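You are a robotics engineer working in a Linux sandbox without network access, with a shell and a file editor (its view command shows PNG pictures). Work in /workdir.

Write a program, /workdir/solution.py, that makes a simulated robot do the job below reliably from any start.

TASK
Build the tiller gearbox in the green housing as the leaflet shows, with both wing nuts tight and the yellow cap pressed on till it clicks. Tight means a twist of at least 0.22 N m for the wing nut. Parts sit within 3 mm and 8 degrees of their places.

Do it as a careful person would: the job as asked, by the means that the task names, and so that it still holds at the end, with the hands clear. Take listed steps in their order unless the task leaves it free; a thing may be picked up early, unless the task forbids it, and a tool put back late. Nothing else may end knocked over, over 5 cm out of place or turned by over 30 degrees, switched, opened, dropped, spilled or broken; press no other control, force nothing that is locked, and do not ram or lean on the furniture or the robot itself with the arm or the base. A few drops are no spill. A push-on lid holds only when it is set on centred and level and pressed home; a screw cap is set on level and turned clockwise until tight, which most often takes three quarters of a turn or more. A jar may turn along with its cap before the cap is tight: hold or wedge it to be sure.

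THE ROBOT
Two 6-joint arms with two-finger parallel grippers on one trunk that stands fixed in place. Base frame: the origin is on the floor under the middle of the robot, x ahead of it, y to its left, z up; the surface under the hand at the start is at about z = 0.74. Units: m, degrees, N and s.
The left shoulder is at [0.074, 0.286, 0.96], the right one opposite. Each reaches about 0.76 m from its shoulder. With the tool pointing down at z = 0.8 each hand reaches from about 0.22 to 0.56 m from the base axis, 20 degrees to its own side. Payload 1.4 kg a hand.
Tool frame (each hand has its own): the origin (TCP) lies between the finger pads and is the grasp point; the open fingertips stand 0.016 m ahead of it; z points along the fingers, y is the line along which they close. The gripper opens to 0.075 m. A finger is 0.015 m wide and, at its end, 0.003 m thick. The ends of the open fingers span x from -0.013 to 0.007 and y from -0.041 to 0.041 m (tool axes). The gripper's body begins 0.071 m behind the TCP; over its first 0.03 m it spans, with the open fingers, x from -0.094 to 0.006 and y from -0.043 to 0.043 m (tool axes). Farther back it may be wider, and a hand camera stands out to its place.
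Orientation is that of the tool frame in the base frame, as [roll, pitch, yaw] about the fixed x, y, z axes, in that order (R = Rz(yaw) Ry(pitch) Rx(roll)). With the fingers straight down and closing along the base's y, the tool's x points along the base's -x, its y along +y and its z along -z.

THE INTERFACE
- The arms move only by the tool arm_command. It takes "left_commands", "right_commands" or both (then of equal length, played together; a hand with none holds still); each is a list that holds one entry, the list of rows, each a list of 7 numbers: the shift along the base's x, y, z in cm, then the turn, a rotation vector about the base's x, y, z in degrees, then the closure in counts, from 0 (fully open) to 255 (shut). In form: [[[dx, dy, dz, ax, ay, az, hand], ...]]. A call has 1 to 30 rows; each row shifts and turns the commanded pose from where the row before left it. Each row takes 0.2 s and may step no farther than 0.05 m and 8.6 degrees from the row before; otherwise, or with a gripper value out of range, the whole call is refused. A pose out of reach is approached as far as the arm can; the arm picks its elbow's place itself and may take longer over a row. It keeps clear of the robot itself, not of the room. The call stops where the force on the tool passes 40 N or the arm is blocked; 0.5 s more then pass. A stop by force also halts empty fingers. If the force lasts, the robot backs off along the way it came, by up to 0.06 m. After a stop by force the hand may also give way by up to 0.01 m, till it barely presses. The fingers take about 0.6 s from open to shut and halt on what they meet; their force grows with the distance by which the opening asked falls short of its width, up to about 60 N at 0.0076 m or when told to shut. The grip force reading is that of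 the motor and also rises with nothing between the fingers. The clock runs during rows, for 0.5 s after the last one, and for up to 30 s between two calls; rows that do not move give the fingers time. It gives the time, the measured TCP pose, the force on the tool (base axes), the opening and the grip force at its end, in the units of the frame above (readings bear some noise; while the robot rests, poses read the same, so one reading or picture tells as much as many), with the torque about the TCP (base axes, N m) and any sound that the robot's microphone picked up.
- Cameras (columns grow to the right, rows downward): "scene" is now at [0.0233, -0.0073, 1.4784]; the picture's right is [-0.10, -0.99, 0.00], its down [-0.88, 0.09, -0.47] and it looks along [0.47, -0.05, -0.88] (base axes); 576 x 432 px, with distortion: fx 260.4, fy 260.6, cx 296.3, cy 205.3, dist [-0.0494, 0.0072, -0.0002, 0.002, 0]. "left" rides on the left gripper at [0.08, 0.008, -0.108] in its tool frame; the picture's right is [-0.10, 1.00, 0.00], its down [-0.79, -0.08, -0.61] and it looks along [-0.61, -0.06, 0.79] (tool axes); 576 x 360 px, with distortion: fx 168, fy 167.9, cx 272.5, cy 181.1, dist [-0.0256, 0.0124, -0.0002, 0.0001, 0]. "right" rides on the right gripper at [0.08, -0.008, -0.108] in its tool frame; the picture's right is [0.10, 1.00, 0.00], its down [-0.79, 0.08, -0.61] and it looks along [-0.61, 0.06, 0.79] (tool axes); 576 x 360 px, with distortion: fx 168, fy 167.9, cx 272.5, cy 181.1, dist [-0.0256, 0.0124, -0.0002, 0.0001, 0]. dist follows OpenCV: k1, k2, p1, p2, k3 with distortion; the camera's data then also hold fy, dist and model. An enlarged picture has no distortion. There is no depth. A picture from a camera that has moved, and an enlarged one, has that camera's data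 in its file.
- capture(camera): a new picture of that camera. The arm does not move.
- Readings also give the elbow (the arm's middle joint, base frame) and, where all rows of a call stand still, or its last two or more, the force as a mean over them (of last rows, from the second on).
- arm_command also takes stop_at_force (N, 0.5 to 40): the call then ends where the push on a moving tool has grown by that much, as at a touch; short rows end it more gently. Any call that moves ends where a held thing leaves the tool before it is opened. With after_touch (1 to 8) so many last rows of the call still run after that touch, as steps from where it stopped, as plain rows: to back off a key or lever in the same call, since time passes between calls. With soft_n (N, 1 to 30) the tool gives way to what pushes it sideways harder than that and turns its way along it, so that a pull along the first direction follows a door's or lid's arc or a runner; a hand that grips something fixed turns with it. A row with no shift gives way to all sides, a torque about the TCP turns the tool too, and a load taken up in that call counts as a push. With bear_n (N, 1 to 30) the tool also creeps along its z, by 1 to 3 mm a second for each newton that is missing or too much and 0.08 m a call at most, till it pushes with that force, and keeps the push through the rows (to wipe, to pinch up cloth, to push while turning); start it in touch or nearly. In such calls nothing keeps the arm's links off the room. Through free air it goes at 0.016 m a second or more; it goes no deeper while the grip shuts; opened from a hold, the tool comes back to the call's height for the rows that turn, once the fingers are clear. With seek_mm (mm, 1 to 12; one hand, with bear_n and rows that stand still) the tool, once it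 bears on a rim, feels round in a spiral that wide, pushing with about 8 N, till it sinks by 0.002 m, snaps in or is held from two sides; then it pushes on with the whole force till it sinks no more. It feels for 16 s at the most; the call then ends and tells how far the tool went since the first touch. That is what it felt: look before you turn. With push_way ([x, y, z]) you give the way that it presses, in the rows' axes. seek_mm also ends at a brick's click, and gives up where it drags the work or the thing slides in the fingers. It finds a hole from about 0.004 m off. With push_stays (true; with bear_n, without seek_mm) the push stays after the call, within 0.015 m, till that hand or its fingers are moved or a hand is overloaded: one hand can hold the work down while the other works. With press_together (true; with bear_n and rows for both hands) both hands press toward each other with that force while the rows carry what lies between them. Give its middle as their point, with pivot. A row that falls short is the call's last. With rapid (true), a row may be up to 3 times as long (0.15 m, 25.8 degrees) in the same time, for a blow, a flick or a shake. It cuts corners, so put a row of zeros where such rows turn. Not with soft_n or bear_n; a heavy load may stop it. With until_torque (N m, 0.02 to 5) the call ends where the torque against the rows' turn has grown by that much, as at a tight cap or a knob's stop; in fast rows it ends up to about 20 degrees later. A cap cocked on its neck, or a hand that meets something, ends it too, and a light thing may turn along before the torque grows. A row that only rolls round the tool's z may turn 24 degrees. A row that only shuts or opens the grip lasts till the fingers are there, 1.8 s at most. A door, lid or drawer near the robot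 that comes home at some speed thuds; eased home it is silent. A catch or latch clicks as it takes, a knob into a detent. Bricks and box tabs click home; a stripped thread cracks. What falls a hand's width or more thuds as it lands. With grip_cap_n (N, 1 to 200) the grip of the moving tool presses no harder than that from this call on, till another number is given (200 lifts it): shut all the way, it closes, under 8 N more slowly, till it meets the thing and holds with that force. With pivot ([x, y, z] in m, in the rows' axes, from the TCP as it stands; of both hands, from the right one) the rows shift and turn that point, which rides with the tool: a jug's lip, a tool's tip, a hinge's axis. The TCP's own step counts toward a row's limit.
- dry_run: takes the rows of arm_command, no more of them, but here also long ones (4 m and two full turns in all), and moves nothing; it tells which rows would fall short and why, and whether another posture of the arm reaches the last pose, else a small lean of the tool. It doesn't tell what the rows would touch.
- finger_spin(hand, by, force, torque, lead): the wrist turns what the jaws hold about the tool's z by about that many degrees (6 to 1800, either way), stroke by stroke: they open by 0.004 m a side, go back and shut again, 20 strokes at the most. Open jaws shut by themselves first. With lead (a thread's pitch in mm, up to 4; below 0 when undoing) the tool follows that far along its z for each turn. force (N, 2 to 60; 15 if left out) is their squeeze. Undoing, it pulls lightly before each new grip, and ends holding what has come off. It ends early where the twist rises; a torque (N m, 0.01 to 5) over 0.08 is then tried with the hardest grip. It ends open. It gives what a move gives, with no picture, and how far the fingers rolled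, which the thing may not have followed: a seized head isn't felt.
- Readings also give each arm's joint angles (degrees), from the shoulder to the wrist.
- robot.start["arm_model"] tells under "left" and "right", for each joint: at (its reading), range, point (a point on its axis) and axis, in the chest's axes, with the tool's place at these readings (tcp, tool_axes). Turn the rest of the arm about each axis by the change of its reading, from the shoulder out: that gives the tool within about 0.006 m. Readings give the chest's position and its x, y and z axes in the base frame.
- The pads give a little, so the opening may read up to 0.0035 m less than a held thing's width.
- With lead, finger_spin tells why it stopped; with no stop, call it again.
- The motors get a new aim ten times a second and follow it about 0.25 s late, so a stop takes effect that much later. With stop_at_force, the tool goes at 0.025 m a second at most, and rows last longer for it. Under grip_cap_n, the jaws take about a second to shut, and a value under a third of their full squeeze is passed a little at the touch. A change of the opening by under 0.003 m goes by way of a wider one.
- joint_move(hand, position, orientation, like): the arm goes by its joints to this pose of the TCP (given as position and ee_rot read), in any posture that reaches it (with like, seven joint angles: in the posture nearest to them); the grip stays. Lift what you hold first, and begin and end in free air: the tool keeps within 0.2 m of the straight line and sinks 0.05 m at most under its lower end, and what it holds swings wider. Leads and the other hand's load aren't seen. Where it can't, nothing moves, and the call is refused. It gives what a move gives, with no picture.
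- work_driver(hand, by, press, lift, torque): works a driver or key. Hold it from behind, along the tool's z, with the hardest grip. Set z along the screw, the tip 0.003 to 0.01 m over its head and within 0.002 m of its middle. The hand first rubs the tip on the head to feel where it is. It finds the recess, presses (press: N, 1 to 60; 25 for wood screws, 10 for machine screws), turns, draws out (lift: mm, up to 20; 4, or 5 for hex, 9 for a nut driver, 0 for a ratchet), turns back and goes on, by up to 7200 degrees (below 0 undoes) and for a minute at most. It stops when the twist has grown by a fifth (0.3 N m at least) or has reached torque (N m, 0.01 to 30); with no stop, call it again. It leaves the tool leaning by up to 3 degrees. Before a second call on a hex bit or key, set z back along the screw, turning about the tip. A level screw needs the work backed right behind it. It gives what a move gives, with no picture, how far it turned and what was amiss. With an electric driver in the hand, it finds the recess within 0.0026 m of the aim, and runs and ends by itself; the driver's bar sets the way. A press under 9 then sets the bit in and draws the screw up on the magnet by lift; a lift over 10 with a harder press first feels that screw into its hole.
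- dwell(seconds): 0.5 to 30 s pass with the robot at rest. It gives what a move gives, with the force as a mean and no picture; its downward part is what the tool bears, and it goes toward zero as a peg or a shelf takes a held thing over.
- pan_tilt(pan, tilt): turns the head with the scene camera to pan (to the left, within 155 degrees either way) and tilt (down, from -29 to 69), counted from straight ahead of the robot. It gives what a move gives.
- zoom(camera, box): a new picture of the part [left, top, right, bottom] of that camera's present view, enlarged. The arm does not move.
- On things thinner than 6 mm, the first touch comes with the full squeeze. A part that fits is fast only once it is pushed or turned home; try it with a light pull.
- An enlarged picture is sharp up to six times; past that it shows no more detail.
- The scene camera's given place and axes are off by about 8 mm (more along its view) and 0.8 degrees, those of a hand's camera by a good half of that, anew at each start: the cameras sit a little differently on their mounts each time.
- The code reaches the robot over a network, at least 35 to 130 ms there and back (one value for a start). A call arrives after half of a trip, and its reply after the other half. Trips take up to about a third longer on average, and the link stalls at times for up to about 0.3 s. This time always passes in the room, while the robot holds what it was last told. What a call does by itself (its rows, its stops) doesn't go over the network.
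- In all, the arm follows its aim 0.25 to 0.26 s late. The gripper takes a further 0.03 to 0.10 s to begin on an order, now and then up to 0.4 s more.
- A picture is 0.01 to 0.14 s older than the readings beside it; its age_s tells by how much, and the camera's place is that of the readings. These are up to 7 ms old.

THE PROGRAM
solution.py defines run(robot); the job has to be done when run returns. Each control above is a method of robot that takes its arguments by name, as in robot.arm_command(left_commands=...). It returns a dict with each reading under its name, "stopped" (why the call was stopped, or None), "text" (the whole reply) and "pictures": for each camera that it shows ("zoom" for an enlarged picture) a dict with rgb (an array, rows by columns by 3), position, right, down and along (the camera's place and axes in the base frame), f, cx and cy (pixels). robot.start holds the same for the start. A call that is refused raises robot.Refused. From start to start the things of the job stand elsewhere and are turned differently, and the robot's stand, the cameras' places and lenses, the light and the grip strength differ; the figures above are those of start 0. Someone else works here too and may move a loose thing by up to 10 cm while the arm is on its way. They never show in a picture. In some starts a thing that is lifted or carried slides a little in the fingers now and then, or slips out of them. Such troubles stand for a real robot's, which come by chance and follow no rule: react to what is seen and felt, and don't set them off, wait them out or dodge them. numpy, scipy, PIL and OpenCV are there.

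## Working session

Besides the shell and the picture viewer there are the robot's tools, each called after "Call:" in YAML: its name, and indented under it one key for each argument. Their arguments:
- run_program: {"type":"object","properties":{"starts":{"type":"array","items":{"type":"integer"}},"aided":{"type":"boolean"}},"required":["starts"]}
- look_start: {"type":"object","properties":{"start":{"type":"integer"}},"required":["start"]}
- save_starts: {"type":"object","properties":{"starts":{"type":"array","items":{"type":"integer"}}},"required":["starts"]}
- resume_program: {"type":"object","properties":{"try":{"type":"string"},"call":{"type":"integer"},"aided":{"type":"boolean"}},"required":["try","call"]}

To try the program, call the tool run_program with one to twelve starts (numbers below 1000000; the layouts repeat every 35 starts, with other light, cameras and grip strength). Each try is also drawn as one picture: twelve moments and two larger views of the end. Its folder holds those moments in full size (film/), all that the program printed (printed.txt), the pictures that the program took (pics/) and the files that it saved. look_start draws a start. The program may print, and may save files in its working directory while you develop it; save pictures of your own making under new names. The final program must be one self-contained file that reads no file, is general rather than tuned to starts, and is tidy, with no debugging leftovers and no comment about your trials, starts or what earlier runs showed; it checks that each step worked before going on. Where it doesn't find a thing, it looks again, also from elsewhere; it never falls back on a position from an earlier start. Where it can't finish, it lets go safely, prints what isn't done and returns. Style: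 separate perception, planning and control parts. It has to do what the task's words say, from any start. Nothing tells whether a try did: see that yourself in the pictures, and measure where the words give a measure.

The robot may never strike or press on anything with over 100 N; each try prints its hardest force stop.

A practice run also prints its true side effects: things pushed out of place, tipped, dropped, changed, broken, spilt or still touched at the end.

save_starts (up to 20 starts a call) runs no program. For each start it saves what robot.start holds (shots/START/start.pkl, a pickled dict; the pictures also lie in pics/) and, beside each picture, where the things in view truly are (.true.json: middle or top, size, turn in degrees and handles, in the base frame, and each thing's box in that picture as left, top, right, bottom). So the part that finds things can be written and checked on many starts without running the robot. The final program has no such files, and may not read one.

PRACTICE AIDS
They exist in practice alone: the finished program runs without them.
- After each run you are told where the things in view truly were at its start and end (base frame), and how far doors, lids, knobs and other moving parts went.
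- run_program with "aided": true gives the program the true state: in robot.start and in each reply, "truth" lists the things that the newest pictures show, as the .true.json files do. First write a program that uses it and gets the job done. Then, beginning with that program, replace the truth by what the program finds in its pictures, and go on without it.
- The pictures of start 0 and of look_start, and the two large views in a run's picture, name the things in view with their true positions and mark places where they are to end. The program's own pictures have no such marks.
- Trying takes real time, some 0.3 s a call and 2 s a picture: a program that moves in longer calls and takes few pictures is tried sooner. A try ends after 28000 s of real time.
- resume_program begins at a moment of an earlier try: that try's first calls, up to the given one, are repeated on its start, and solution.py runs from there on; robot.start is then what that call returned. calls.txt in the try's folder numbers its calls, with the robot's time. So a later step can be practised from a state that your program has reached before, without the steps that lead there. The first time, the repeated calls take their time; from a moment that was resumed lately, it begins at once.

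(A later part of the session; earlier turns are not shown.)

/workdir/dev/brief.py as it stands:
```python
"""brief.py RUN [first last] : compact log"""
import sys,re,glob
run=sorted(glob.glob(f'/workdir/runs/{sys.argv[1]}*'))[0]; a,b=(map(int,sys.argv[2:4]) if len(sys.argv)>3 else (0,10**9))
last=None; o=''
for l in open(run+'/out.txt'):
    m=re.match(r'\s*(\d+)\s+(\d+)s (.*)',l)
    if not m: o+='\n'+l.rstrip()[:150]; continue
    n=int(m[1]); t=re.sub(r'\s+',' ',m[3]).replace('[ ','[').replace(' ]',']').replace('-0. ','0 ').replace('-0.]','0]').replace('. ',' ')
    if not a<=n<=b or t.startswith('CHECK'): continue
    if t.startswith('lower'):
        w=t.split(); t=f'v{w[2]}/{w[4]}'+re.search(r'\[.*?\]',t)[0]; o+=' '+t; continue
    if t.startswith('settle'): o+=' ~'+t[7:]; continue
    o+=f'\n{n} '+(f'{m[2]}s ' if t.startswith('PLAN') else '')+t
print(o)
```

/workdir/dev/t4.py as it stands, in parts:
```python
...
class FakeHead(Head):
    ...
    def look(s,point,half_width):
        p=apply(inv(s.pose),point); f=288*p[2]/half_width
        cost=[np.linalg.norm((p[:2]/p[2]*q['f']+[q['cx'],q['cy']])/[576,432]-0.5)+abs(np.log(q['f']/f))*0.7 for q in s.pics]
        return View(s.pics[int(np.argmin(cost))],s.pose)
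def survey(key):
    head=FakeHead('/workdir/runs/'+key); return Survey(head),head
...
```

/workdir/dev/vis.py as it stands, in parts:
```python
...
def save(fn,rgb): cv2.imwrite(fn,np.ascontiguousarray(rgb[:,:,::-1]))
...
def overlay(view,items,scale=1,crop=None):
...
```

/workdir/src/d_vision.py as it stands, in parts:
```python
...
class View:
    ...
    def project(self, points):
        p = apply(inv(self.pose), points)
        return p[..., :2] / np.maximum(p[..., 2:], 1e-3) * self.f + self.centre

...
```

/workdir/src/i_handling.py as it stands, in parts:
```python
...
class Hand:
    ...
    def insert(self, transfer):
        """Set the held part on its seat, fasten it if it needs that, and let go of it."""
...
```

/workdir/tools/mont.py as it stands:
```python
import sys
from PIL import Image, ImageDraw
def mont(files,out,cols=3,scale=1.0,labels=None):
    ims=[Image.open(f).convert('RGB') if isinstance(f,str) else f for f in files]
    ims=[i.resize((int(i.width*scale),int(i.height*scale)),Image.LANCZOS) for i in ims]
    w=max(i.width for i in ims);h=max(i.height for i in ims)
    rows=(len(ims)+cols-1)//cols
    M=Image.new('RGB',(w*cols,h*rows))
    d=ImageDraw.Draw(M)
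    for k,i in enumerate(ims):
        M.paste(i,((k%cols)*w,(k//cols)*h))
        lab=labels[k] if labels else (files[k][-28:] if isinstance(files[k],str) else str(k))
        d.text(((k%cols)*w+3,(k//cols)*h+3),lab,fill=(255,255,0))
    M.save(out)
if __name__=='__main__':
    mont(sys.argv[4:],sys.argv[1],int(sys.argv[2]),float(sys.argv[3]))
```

```bash
cd /workdir; ls -l --time-style=full-iso runs/02[89]*/src.txt; cat /tmp/t10.txt | wc -l; python3 dev/brief.py 028 | grep -E "PLAN|TROUBLE|grope|held up|scanned|confirm|stock|check|Error|Abort" | cut -c1-200
```

```text
-rw-r--r-- 1 agent agent 121283 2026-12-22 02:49:08.046769290 +0000 runs/028_start18/src.txt
-rw-r--r-- 1 agent agent 121283 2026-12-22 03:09:32.492904996 +0000 runs/029_start4/src.txt
19
30 stock gasket 0.74 [0.301 0.177 0.758] t0; cover 0.75 [0.458 0.152 0.762] t0; wing nut 0.67 [0.248 -0.006 0.749] t0; wing nut 0.66 [0.221 -0.334 0.75] t1; bush 0.67 [0.247 -0.153 0.751] t0; output g
38 confirm cap [0.337 -0.222 0.751] t20 0.59 0.65
38 confirm cap [0.336 -0.222 0.753] t27 0.49 0.67
38 scanned [0.337 -0.222 0.751] ['dowel']
40 confirm dowel [0.288 -0.085 0.745] t90 0.51 0.54
40 confirm dowel [0.285 -0.085 0.75] t56 0.44 0.41
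40 scanned [0.288 -0.085 0.745] []
40 114s PLAN input bush right cost 0.7 bush [0.247 -0.153 0.751] lean 0 
61 check 0.71 293 [0.2 0.5 0.5 -0.2 0.4 0.]
61 164s PLAN middle bush right cost 0.7 bush [0.443 -0.459 0.76] lean 0 
81 check 0.69 293 [0 0.1 0.2 0.1 0.2 0.]
81 329s PLAN output bush right cost 12.8 bush [0.301 -0.057 0.751] lean 45 [0.221 -0.577 0.756]
94 369s PLAN output bush right cost 5.0 bush [0.233 -0.572 0.752] lean 31 
117 check 0.75 207 [0 -0.1 0 0.1 0 0]
117 403s PLAN input pinion right cost 5.0 input pinion [0.651 -0.466 0.781] lean 40 
141 check 0.62 232 [0.7 0.3 0.5 0.6 -0.4 28.9]
141 436s PLAN double gear right cost 1.7 double gear [0.558 -0.134 0.773] lean 20 
165 check 0.70 387 [0.6 0.5 0.2 0.3 0.1 0]
165 470s PLAN output gear right cost 0.7 output gear [0.399 -0.372 0.794] lean 1 
188 check 0.61 403 [0.1 0.2 -1.5 0.4 0.1 11.3]
188 505s PLAN far dowel right cost 1.7 dowel [0.492 -0.577 0.752] lean 18 
209 grope 2 [-1.5 -0.6 -12.9] [0.7 0.7 3.8]
210 grope 3.5 [-1.4 -1.2 -13.1] [2.3 2.6 3.5]
211 grope 5 [-2 0.1 -13.] [1.3 0.4 2.8]
212 grope 6.5 [-0.9 1.8 -13.] [0.3 0.7 3.3]
212 held up at 13.2 ~[0.1 -0.1 0.2]
217 grope 2 [-0.6 -0.1 -13.1] [0.7 0 3.]
218 grope 3.5 [-1 -1 -13.1] [1.9 -0.3 3.6]
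219 grope 5 [-1.5 -0.7 -13.] [0.9 0.9 4.]
220 grope 6.5 [-2.1 -0.6 -13.1] [0.9 1.1 3.1]
220 held up at 13.0 ~[0.3 0.1 -0.1]
225 grope 2 [-1.3 -1.2 -13.3] [1.7 0.8 3.7]
226 grope 3.5 [-1.8 -0.1 -13.5] [1.1 0.7 3.1]
227 grope 5 [-1.7 -1 -13.7] [2.5 2 3.8]
228 grope 6.5 [-0.9 0.1 -13.5] [1.1 0 4.2]
228 held up at 13.1 ~[-1.1 -0.2 -0.3] ~[-0.2 0.4 -0.2]
234 grope 2 [-0.5 -1 -13.8] [2.8 0.9 3.3]
235 grope 3.5 [-1.2 -0.7 -13.2] [-0.1 -0.2 6.]
236 grope 5 [-1.5 -0.7 -13.7] [1.2 0.9 3.9]
237 grope 6.5 [-1 -0.1 -13.5] [0.8 0.7 3.1]
237 held up at 13.4 ~[0.6 0.8 -0.9] ~[-0.9 -0.8 -0.6] ~[0 0.1 -0.4]
244 grope 2 [-0.2 0.1 -14.1] [1.8 1.1 1.8]
245 grope 3.5 [-1.4 -0.9 -14.] [0.9 -0.4 5.1]
246 grope 5 [-2.4 0.6 -14.1] [3.3 1.3 5.4]
247 grope 6.5 [-1.5 -1.9 -14.3] [2.9 1.8 2.8]
247 held up at 14.3 ~[-2.3 -0.9 -1.] ~[-1.9 -0.5 -0.8] ~[-0.4 -0.1 -0.8]
254 grope 2 [-1.4 0.5 -13.5] [1.8 0.1 3.7]
255 grope 3.5 [-1.6 0.7 -13.5] [1.3 0.1 4.7]
256 grope 5 [-1.1 -1.2 -13.5] [0.5 -0.3 5.3]
257 grope 6.5 [-1.1 -1.3 -13.7] [1.4 0.1 3.7]
257 held up at 13.4 ~[1.2 0.6 -0.5] ~[1.2 0.5 -0.3] ~[0.3 0.4 -0.6]
264 grope 2 [-0.8 0.7 -13.7] [-0.6 -0.3 5.2]
265 grope 3.5 [-0.6 -0.8 -13.5] [0.8 -0.5 6.]
266 grope 5 [-1 -0.1 -13.6] [0.8 0 5.1]
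267 grope 6.5 [-1.2 -0.5 -13.6] [2.1 -0.2 6.]
267 held up at 13.5 ~[-1.3 -2.2 -0.8] ~[-0.8 -2 -0.7] ~[-0.7 -1.2 -0.8] ~[-0.6 0.1 -0.9]
275 grope 2 [-0.5 -1.1 -13.4] [1 0.6 5.3]
276 grope 3.5 [-0.7 -1.2 -13.5] [0.9 0.6 6.3]
277 grope 5 [-1 -0.9 -13.9] [4.6 1.2 4.1]
278 grope 6.5 [-0.9 0 -13.8] [1 1.6 5.8]
278 held up at 13.1 ~[-0.6 2.2 -0.7] ~[-0.2 0.7 -0.6]
284 grope 2 [0.1 2.1 -14.2] [0.2 -0.3 6.1]
285 grope 3.5 [-0.6 1.7 -14.4] [2.1 0.4 5.5]
286 grope 5 [-1.3 -1.9 -14.6] [3.4 0.1 6.3]
287 grope 6.5 [-1.5 -1.7 -14.5] [0.8 -0.3 5.5]
287 held up at 14.1 ~[-1.3 -1.4 -1.] ~[-1.5 -1 -1.1] ~[-1.7 -0.2 -1.3] ~[-1.6 -0.2 -1.2]
295 grope 2 [-2.5 -0.7 -13.9] [-2 -0.2 4.6]
296 grope 3.5 [-1.2 -2 -14.2] [1.6 0.5 4.3]
297 grope 5 [-1.2 -1.2 -14.2] [2.7 -0.3 5.5]
298 grope 6.5 [-0.7 -0.6 -13.7] [1.7 1.2 5.7]
298 held up at 13.8 ~[2.9 0.2 -1.] ~[2.6 0.3 -0.9] ~[1.9 1.2 -0.7] ~[1.2 0.8 -0.5]
306 grope 2 [0.8 0.9 -14.1] [-0.8 -0.4 7.3]
307 grope 3.5 [-0.1 1.5 -14.3] [1.6 1.3 8.3]
308 grope 5 [-0.3 -0.9 -14.1] [0.5 0.3 7.2]
309 grope 6.5 [-1.3 -0.6 -14.2] [0.3 0.4 6.8]
309 held up at 14.1 ~[-9.3 -0.9 -1.2] ~[-5.4 -0.4 -1.] ~[-3 -0.9 -0.7] ~[-0.9 0.6 -1.1]
317 grope 2 [-1.9 -0.3 -13.4] [-1.8 -0.9 6.5]
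318 grope 3.5 [-1.9 -0.2 -13.7] [1.9 1 5.9]
319 grope 5 [0.2 -0.3 -4.5] [4.8 1.6 2.6] v3.7/-2.5[-0.5 0.6]
321 grope 2 [-0.2 -0.1 -3.7] [1.6 -0.2 6.2]
322 grope 3.5 [-0.2 -0.6 -3.9] [2.2 -0.5 6.6]
323 grope 5 [-0.3 -0.3 -3.7] [1.7 0.3 7.1]
324 grope 6.5 [-0.6 0.3 -3.7] [1.2 1 7.3]
327 check 0.56 89 [0.1 0.2 -0.3 0.5 -0.2 0]
327 775s PLAN near dowel left cost 18.9 dowel [0.288 -0.085 0.745] lean 5 [0.4 0.314 0.745]
352 876s PLAN near dowel left cost 11.6 dowel [0.403 0.327 0.745] lean 30 
354 TROUBLE near dowel the dowel is not where it was seen
372 stock gasket 0.74 [0.301 0.177 0.758] t0; cover 0.75 [0.458 0.151 0.762] t0; wing nut 0.67 [0.248 -0.006 0.749] t0; wing nut 0.66 [0.221 -0.334 0.75] t1; cap 0.72 [0.337 -0.222 0.751] t20;
374 confirm dowel [0.324 -0.689 0.745] t90 0.45 0.04
374 confirm dowel [0.324 -0.686 0.75] t53 0.41 0.03
374 scanned [0.324 -0.689 0.745] ['dowel']
377 confirm dowel [0.409 0.328 0.745] t90 0.44 0.38
377 confirm dowel [0.409 0.329 0.745] t90 0.44 0.39
377 scanned [0.409 0.328 0.745] ['dowel']
380 confirm dowel [0.625 -0.354 0.75] t50 0.42 0.39
380 confirm dowel [0.617 -0.344 0.745] t90 0.39 0.48
380 scanned [0.625 -0.354 0.75] ['dowel']
383 confirm dowel [0.635 0.06 0.75] t51 0.39 0.47
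383 confirm dowel [0.63 0.054 0.745] t90 0.36 0.35
383 scanned [0.635 0.06 0.75] ['dowel']
386 scanned [0.487 -0.055 0.75] ['dowel']
388 scanned [0.486 -0.195 0.75] []
388 TROUBLE near dowel no hand can take the dowel to its place
406 stock gasket 0.74 [0.301 0.177 0.758] t0; cover 0.75 [0.458 0.151 0.762] t0; wing nut 0.67 [0.248 -0.006 0.749] t0; wing nut 0.66 [0.221 -0.334 0.75] t1; cap 0.72 [0.337 -0.222 0.751] t20; dowel 0
406 TROUBLE near dowel no hand can take the dowel to its place
423 stock gasket 0.74 [0.301 0.177 0.758] t0; cover 0.75 [0.458 0.152 0.762] t0; wing nut 0.67 [0.248 -0.006 0.749] t0; wing nut 0.66 [0.221 -0.334 0.75] t1; cap 0.72 [0.337 -0.222 0.751] t20; dowel 0
423 TROUBLE near dowel no hand can take the dowel to its place
    LOG("TROUBLE", seat.name, trouble)
    if n[0]>=OPT.get('troubles',3): raise Abort('too many troubles')
<run_path>.Abort: too many troubles
```

```bash
cd /workdir; python3 dev/brief.py 028 188 232 | grep -v grope | cut -c1-200;  python3 dev/brief.py 028 310 356 | grep -v grope| cut -c1-200; grep stock runs/028_start18/out.txt | tail -1 | cut -c200-400; rm -f view/*; ls runs/028_start18/dbg | sed -n '/0190/,/0356/p' | tr '\n' ' '
```

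```text
188 fix 0.82 445 [0.4 -0.5 -0.2 0.2 -0.3 -0.1] [0.21 0.39 0.63 0.43 0.41 0.24]
188 check 0.61 403 [0.1 0.2 -1.5 0.4 0.1 11.3]
188 505s PLAN far dowel right cost 1.7 dowel [0.492 -0.577 0.752] lean 18 
190 find dowel 0.57 134 [0.5 1.1 2.6 0.8 2.1 0.] ~[1.1 0.8 2.3] ~[1.7 1.5 2.1] ~[-1.6 2 -2.4] ~[-0.2 -0.1 -1.3]
195 gripped 8.4 of 10.0
198 held dowel 0.55 90 [-1.3 -0.6 -1.5 0.6 -3.2 -0.2]
200 held dowel 0.58 98 [1.2 -0.1 -2.5 0.1 -1.8 0]
201 fix 0.78 475 [0 0.8 0 0 0.3 0.] [0.14 0.36 0.25 0.32 0.33 0.21] ~[2.1 -0.2 -1.8] ~[-0.3 0.1 -2.3] ~[-1.9 -0.2 -1.2] ~[-1 -0.2 -1.]
206 held dowel 0.58 99 [0 0.1 0.4 -0.4 0.7 0.1]
207 fix 0.78 445 [0.5 0 0.7 0 0.2 -0.1] [0.14 0.4 0.24 0.33 0.35 0.2] v13.2/6.2[-0.9 -1.4]
212 held up at 13.2 ~[0.1 -0.1 0.2]
214 held dowel 0.58 105 [0.1 0 -0.1 -0.1 0.1 0.]
215 fix 0.78 445 [-0.3 0.5 0.2 0 0.2 0.1] [0.14 0.39 0.23 0.33 0.34 0.2] v13.0/6.5[-0.3 -0.2]
220 held up at 13.0 ~[0.3 0.1 -0.1]
222 held dowel 0.55 94 [0 0 -0.2 0.2 -0.3 -0.1]
223 fix 0.78 437 [0 0 0.1 0 0.2 -0.1] [0.15 0.4 0.24 0.33 0.34 0.2] v13.1/6.6[-0.4 -0.3]
228 held up at 13.1 ~[-1.1 -0.2 -0.3] ~[-0.2 0.4 -0.2]
231 held dowel 0.57 93 [0.1 0 0 0 0.2 0]
232 fix 0.77 452 [-0.1 0 -0.1 0 0.1 0] [0.14 0.39 0.23 0.33 0.34 0.21]
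  File "/workdir/src/j_job.py", line 81, in fill
    self.step(seat)
    ~~~~~~~~~^^^^^^
  File "/workdir/src/j_job.py", line 49, in step
    plan = self.planner.next_move(seat)
  File "/workdir/src/g_planner.py", line 187, in next_move
    raise Trouble("no hand can take the " + seat.kind.name + " to its place")
gen.Trouble: no hand can take the dowel to its place

During handling of the above exception, another exception occurred:

Traceback (most recent call last):
  File "/workdir/dev/harness.py", line 79, in guarded
    try: fn()
         ~~^^
  File "solution.py", line 18, in <lambda>
    h.guarded(lambda: g['run'](robot))
                      ~~~~~~~~^^^^^^^
  File "/workdir/src/j_job.py", line 96, in run
    while left and job.fill(left[0]):
                   ~~~~~~~~^^^^^^^^^
  File "/workdir/src/j_job.py", line 84, in fill
    LOG("TROUBLE", seat.name, trouble)
    ~~~^^^^^^^^^^^^^^^^^^^^^^^^^^^^^^^
  File "solution.py", line 14, in LOG
    if n[0]>=OPT.get('troubles',3): raise Abort('too many troubles')
                                    ^^^^^^^^^^^^^^^^^^^^^^^^^^^^^^^^
<run_path>.Abort: too many troubles

 ~[-9.3 -0.9 -1.2] ~[-5.4 -0.4 -1.] ~[-3 -0.9 -0.7] ~[-0.9 0.6 -1.1]
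314 held dowel 0.53 99 [-0.3 0.2 0.6 -0.5 0.7 0.1]
315 fix 0.78 453 [-1.4 0 0 0 0.2 0.1] [0.13 0.39 0.23 0.33 0.33 0.2] v13.7/6.9[-2.1 -0.4]
326 fix 0.79 272 [1.1 0.7 0.5 0 -0.3 0.1] [0.38 0.44 0.41 0.34 0.61 0.28]
327 check 0.56 89 [0.1 0.2 -0.3 0.5 -0.2 0]
327 775s PLAN near dowel left cost 18.9 dowel [0.288 -0.085 0.745] lean 5 [0.4 0.314 0.745]
330 fix 0.69 773 [-6.4 8.6 -3.6 0.1 2.9 0.4] [0.51 0.35 0.86 0.34 0.46 0.26]
332 fix 0.73 606 [4.3 -0.1 1.9 0.2 -0.1 0.3] [0.31 0.39 0.6 0.26 0.29 0.2]
334 fix 0.75 613 [2.7 3.5 -1.1 0.7 -0.5 0.1] [0.14 0.47 0.63 0.28 0.31 0.16]
336 find dowel 0.45 137 [-2.9 -6.6 0.7 -1.3 1.2 0.3]
338 find dowel 0.43 136 [0.2 -0.7 -1.9 -1.2 1.1 0.2] ~[0 2 -4.7] ~[-0.2 2.1 -4.6] ~[-0.6 1.8 -4.7] ~[-0.6 1.8 -4.6]
343 gripped 8.6 of 10.0
346 held dowel 0.40 70 [-2.6 -0.6 3.2 0 7.7 -0.3] ~[1.7 -0.6 -0.8] v3.7/1.8[-0.2 0] v-2.8/-5.2[-0.6 -1.7] v-6.7/-12.2[-0.4 -0.8]
352 876s PLAN near dowel left cost 11.6 dowel [0.403 0.327 0.745] lean 30 
354 find dowel 0.36 132 [-2.4 4.4 7.7 1.2 -0.3 -0.8]
354 TROUBLE near dowel the dowel is not where it was seen
  File "/workdir/src/j_job.py", line 81, in fill
    self.step(seat)
    ~~~~~~~~~^^^^^^
  File "/workdir/src/j_job.py", line 49, in step
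    plan = self.planner.next_move(seat)
  File "/workdir/src/g_planner.py", line 187, in next_move
    raise Trouble("no hand can take the " + seat.kind.name + " to its place")
gen.Trouble: no hand can take the dowel to its place

During handling of the above exception, another exception occurred:

Traceback (most recent call last):
  File "/workdir/dev/harness.py", line 79, in guarded
    try: fn()
         ~~^^
  File "solution.py", line 18, in <lambda>
    h.guarded(lambda: g['run'](robot))
                      ~~~~~~~~^^^^^^^
  File "/workdir/src/j_job.py", line 96, in run
    while left and job.fill(left[0]):
                   ~~~~~~~~^^^^^^^^^
  File "/workdir/src/j_job.py", line 84, in fill
    LOG("TROUBLE", seat.name, trouble)
    ~~~^^^^^^^^^^^^^^^^^^^^^^^^^^^^^^^
  File "solution.py", line 14, in LOG
    if n[0]>=OPT.get('troubles',3): raise Abort('too many troubles')
                                    ^^^^^^^^^^^^^^^^^^^^^^^^^^^^^^^^
<run_path>.Abort: too many troubles

1] t20; dowel 0.55 [ 0.631 -0.133  0.745] t90;
0190.jpg 0198.jpg 0200.jpg 0201.jpg 0206.jpg 0207.jpg 0214.jpg 0215.jpg 0222.jpg 0223.jpg 0231.jpg 0232.jpg 0241.jpg 0242.jpg 0251.jpg 0252.jpg 0261.jpg 0262.jpg 0272.jpg 0273.jpg 0281.jpg 0282.jpg 0292.jpg 0293.jpg 0303.jpg 0304.jpg 0314.jpg 0315.jpg 0326.jpg 0327.jpg 0330.jpg 0332.jpg 0334.jpg 0336.jpg 0338.jpg 0346.jpg 0354.jpg 0356.jpg 
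```

```bash
cd /workdir; python3 dev/brief.py 029 | grep -E "PLAN|TROUBLE|grope|held up|scanned|confirm|check|Error|dowel" | cut -c1-130 | grep -v stock; grep stock runs/029_start4/out.txt | grep -oE "dowel[^;]*;" | tr '\n' ' '
```

```text
38 confirm dowel [0.618 -0.216 0.745] t90 0.42 0.39
38 confirm dowel [0.612 -0.23 0.75] t52 0.37 0.56
38 scanned [0.618 -0.216 0.745] ['dowel']
41 confirm dowel [0.316 -0.219 0.745] t90 0.42 0.51
41 scanned [0.316 -0.219 0.745] ['dowel']
44 confirm dowel [0.413 -0.644 0.745] t90 0.40 0.02
44 confirm dowel [0.388 -0.644 0.752] t1 0.39 0.06
44 scanned [0.413 -0.644 0.745] ['dowel']
47 confirm dowel [0.426 -0.049 0.759] t0 0.37 0.49
47 scanned [0.426 -0.049 0.759] ['dowel']
50 confirm dowel [0.618 -0.216 0.745] t90 0.47 0.54
50 confirm dowel [0.611 -0.221 0.745] t90 0.37 0.53
50 scanned [0.436 -0.141 0.75] []
50 140s PLAN input bush right cost 0.7 bush [0.374 -0.41 0.76] lean 1 
68 grope 2 [-1.9 -2.1 -13.4] [0.1 0 0.4]
69 grope 3.5 [-1.5 -0.9 -13.4] [-1.8 -0.3 0.5]
70 grope 5 [1.2 -0.6 -12.] [-1.2 0.3 0.4]
71 grope 6.5 [1.8 -1.3 -8.8] [1 1.1 -1.3] v4.3/1.8[-1.1 -1.1] v0.4/-5.2[-0.7 -1.8]
76 check 0.73 294 [0 1 0.1 0 0 0]
76 185s PLAN middle bush right cost 1.3 bush [0.547 -0.497 0.751] lean 5 
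99 check 0.68 296 [0.5 0.4 -0.1 0.1 0.2 0]
99 223s PLAN output bush right cost 1.4 bush [0.182 -0.138 0.751] lean 15 
120 check 0.71 297 [0.2 -0.2 -0.2 -0.1 0.2 0.]
120 254s PLAN input pinion right cost 0.7 input pinion [0.503 -0.078 0.781] lean 1 
146 check 0.68 235 [0.5 0.3 0.9 -0.1 0 29.9]
146 291s PLAN double gear right cost 0.7 double gear [0.34 -0.513 0.773] lean 1 
170 check 0.73 353 [1.4 -0.1 0.3 -0.2 0 0.1]
170 327s PLAN output gear right cost 0.7 output gear [0.494 -0.296 0.785] lean 1 
194 check 0.61 416 [0.2 -0.4 -1.5 0.2 0.4 0]
194 404s PLAN far dowel right cost 23.0 dowel [0.316 -0.219 0.745] lean 0 [0.271 0.03 0.745]
196 find dowel 0.40 131 [-1.3 -0.6 1 -0.8 -0.1 0.4] ~[-1.8 -1.4 -0.3] ~[-1 1 0.6] ~[0.9 -0.4 0.7]
202 held dowel 0.46 76 [5.1 -0.2 -3.8 0 4.2 0.4] ~[-2.5 0.5 -2.9] ~[-1.6 -1 -2.3] ~[-2 -1.5 -2.2] ~[-1.7 -1.5 -2.3] v9.8/3.3[-1.8 
210 487s PLAN far dowel right cost 15.6 dowel [0.268 0.02 0.745] lean 45 
212 find dowel 0.63 132 [2.4 6.1 3 0 0 -0.2]
214 find dowel 0.63 132 [-1.8 -0.6 0.4 1.4 -0.7 0.1] ~[-0.5 1.6 -1.7] ~[-1 0.1 -1.6]
219 held dowel 0.42 96 [-3.1 0.5 2.1 0.5 0.2 0.5]
222 held dowel 0.57 83 [3.3 0.3 -4 -2.3 1.9 -2.2]
228 held dowel 0.59 81 [-0.6 0 -0.8 -0.2 -2.3 0]
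231 grope 2 [-0.5 -1.7 -11.] [0.4 0.5 -0.1]
232 grope 3.5 [-0.5 0.4 -9.8] [0.8 -0.9 0.4]
233 grope 5 [-0.2 0 -4.5] [-1.1 -0.3 0.] v3.4/-2.5[0 -0.5]
237 check 0.75 105 [-0.7 0 1.1 -0.3 0.7 0.]
237 TROUBLE near dowel no hand can take the dowel to its place
255 TROUBLE near dowel no hand can take the dowel to its place
272 TROUBLE near dowel no hand can take the dowel to its place
289 TROUBLE near dowel no hand can take the dowel to its place
gen.Trouble: no hand can take the dowel to its place
    LOG("TROUBLE", seat.name, trouble)
dowel 0.58 [ 0.618 -0.216  0.745] t90; dowel 0.58 [ 0.618 -0.216  0.745] t90; dowel 0.58 [ 0.618 -0.216  0.745] t90; 
```

```bash
cd /workdir; sed -i "s/if not m: o+=.*/if not m: o+='\\\\n'+l.rstrip()[:150] if 'Error' in l else ''; continue/" dev/brief.py; rm -f view/*; python3 tools/mont.py view/a.png 3 1 runs/028_start18/dbg/{0190,0198,0206,0207,0314,0336,0346,0354}.jpg runs/029_start4/my/0050_*.png
```

```text
(no output)
```

View /workdir/view/a.png

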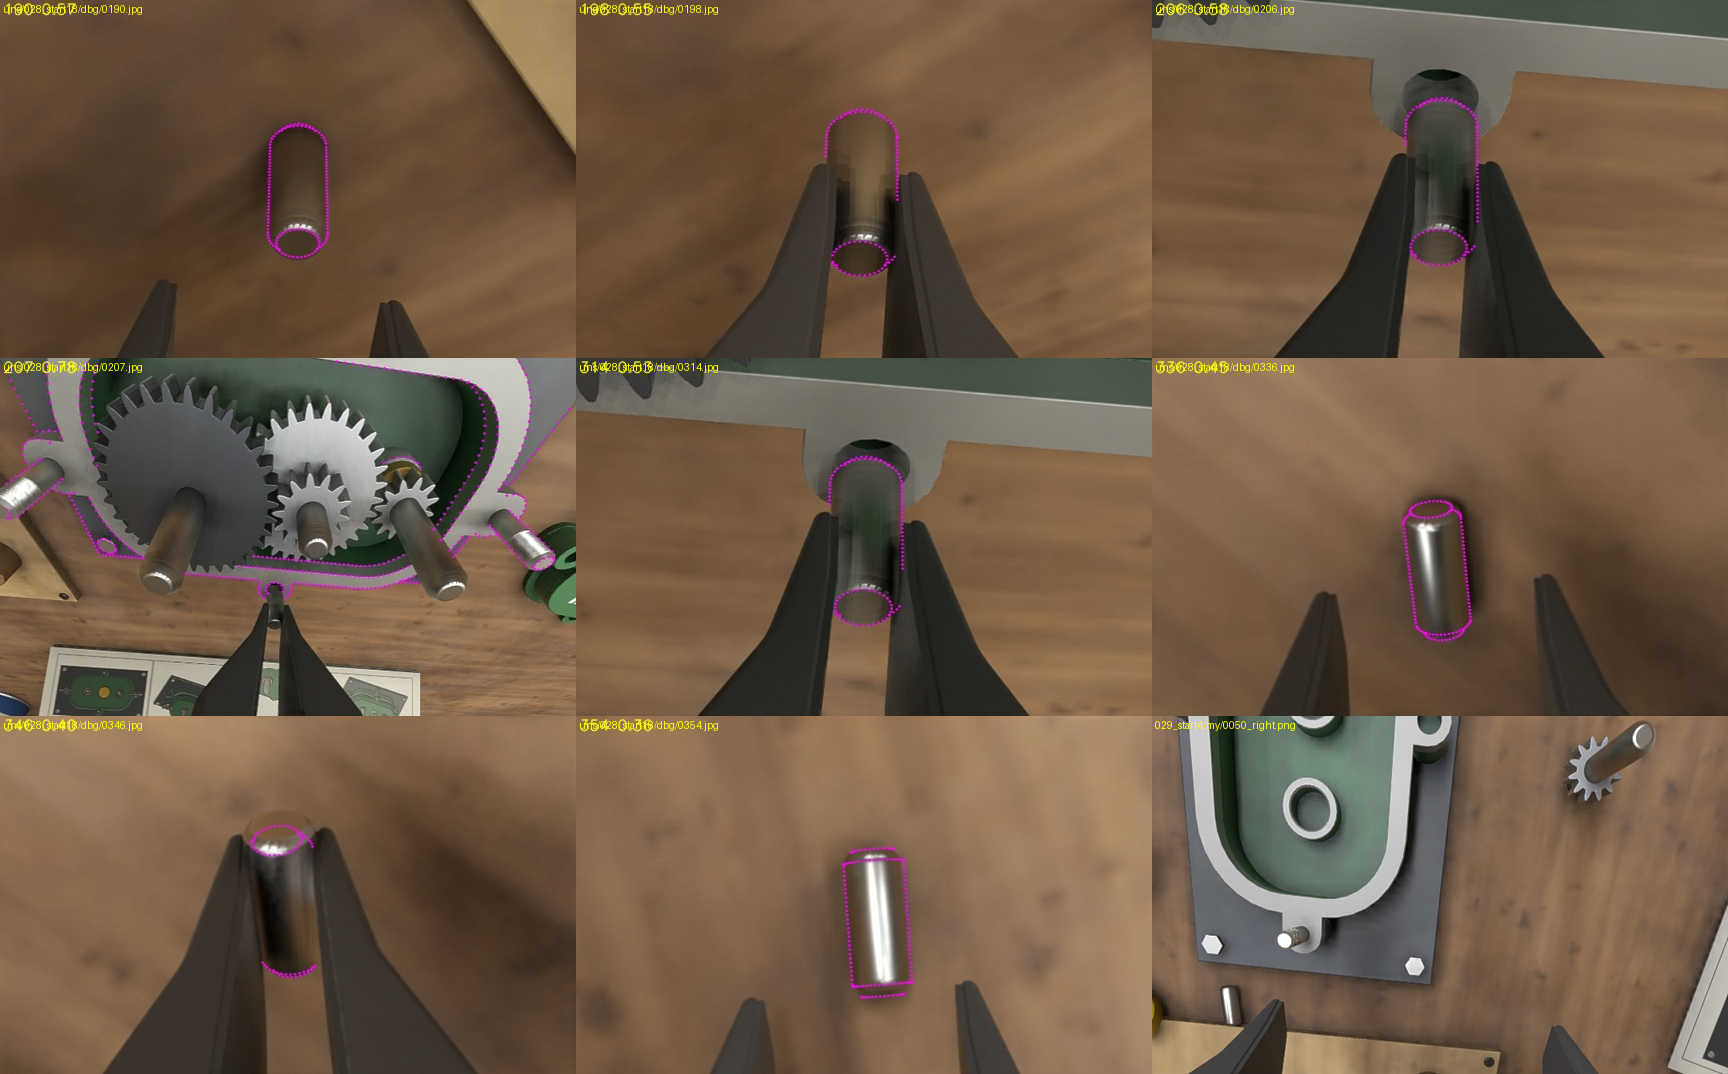

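```bash
cd /workdir; cat > /tmp/t11.py <<'EOF'
import sys,glob; sys.path.insert(0,'/workdir/dev')
from t4 import *
ims=[]
def crop(f,c,n=100,s=4):
    im=cv2.imread(glob.glob(f)[0])[:,:,::-1]; im=im[c[1]-n:c[1]+n,c[0]-n//2-10:c[0]+n//2+10].astype(np.float32)
    im=(np.clip(im/255,0,1)**0.6*255).astype(np.uint8)
    return cv2.resize(im,None,fx=s,fy=s,interpolation=cv2.INTER_CUBIC)
ims=[crop('runs/028_start18/my/0354_*',(301,205)),crop('runs/028_start18/my/0190_*',(298,190)),crop('runs/028_start18/my/0198_*',(286,190)),crop('runs/029_start4/my/0214_*',(288,180))]
os.system('rm -f view/*'); save('/workdir/view/a.png',np.hstack(ims))
s,head=survey('007_start4'); p=np.array([0.618+0.004,-0.216,0.745]); v=head.look(p,0.16)
im=overlay(v,[(t.shape,t.T) for t in s.bench.fixed],2); cv2.circle(im,tuple((v.project(p)*2).astype(int).tolist()),30,(255,0,0),1); save('/workdir/view/b.png',im)
print([t for t in head.truth if 'dowel' in t['name']][0])
EOF
python3 /tmp/t11.py; cat /tmp/t10.txt | wc -l
```

```text
{'name': 'dowel pin', 'centre': [0.317, -0.218, 0.745], 'size': [0.01, 0.01, 0.024], 'yaw': -176.0, 'tilt': 90, 'foot_top_z': [0.738, 0.752]}
20
```

View /workdir/view/a.png

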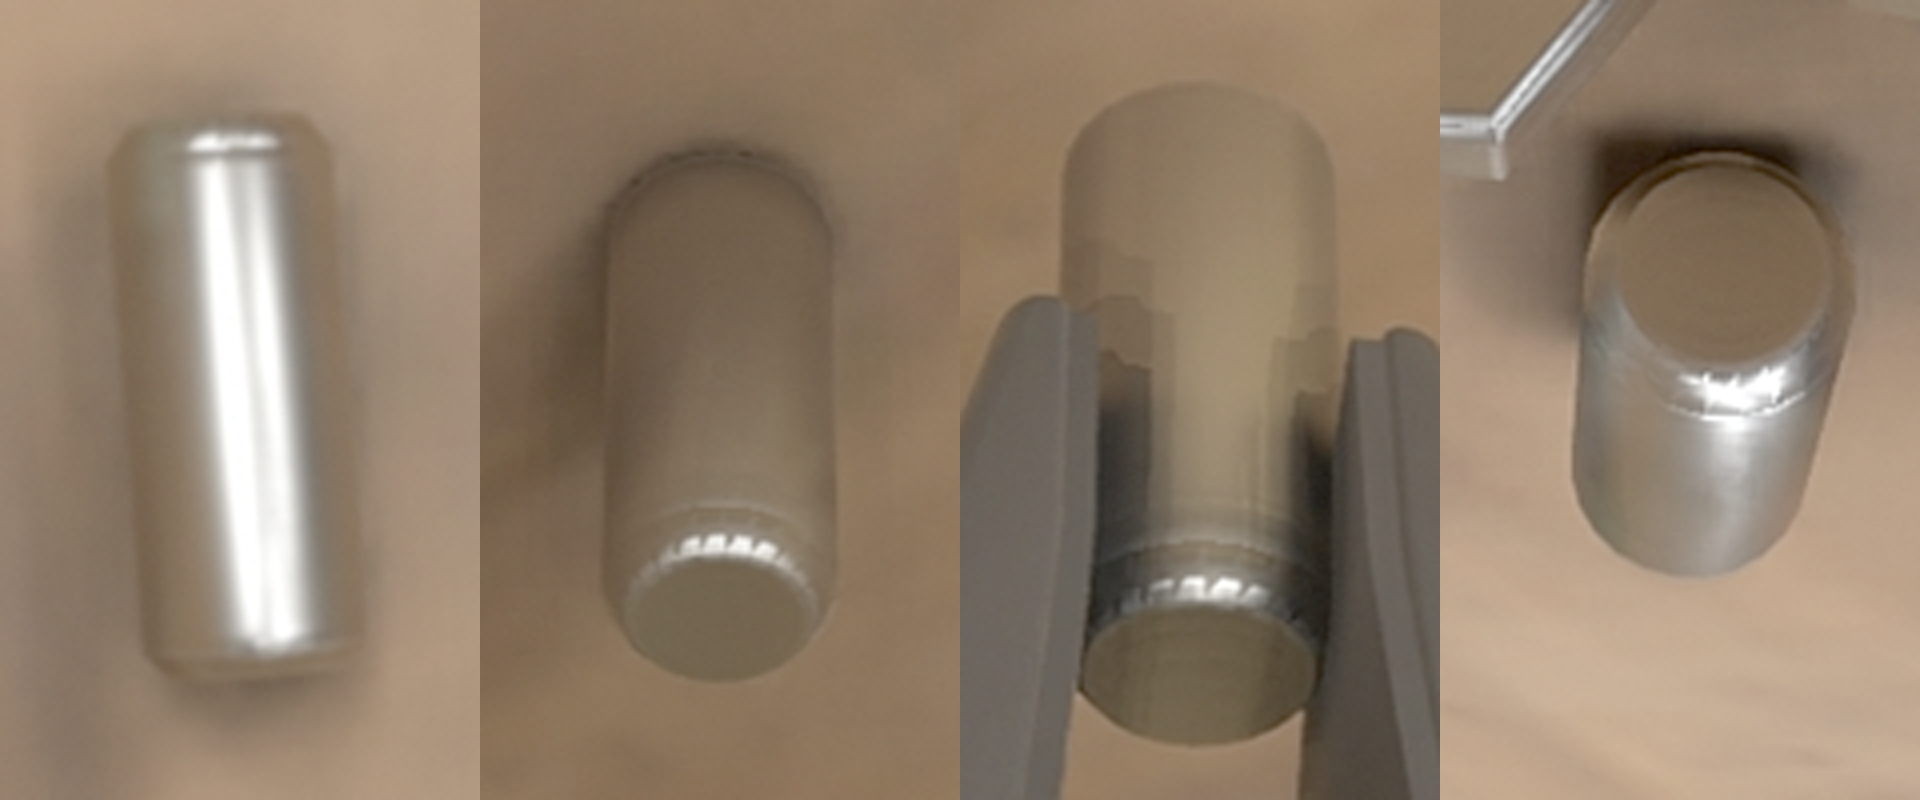

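View /workdir/view/b.png

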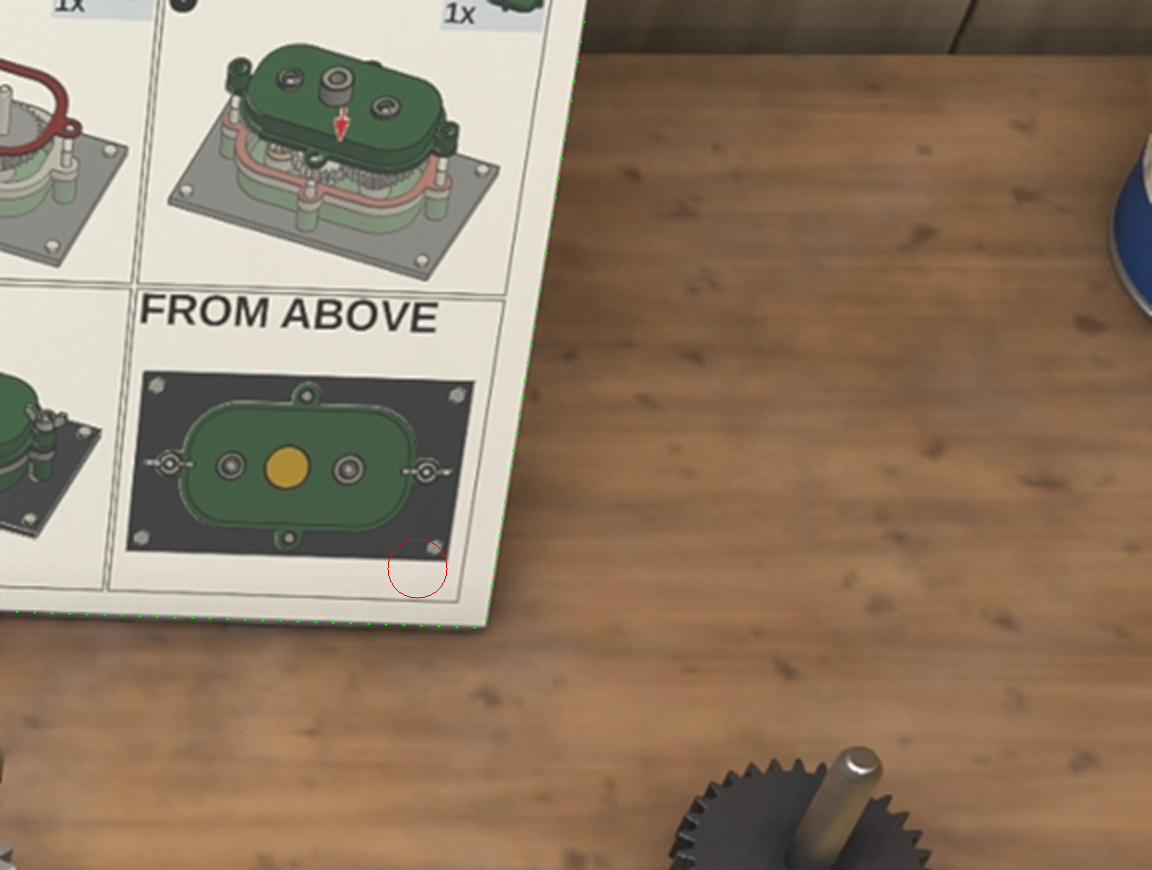

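```bash
cd /workdir; ls; wc -l src/*; cat /tmp/t10.txt | tail -5; ps aux | grep python | head
```

```text
dev
keep
pics
runs
shots
solution.py
src
start0
tools
view
   141 src/a_geometry.py
   208 src/b_solids.py
   139 src/c_parts.py
    61 src/c_robot.py
    66 src/c_seats.py
   286 src/d_vision.py
   322 src/e_scene.py
    85 src/f_kinematics.py
   256 src/g_planner.py
   236 src/h_arm.py
   430 src/i_handling.py
   101 src/j_job.py
  2331 total
026_start15 287.8153483867645
026_start16 164.69921565055847
026_start17 199.22654366493225
026_start18 217.97375106811523
026_start19 170.97333598136902
agent     7767  0.0  0.0   4320  2652 ?        S    03:24   0:00 grep python
```

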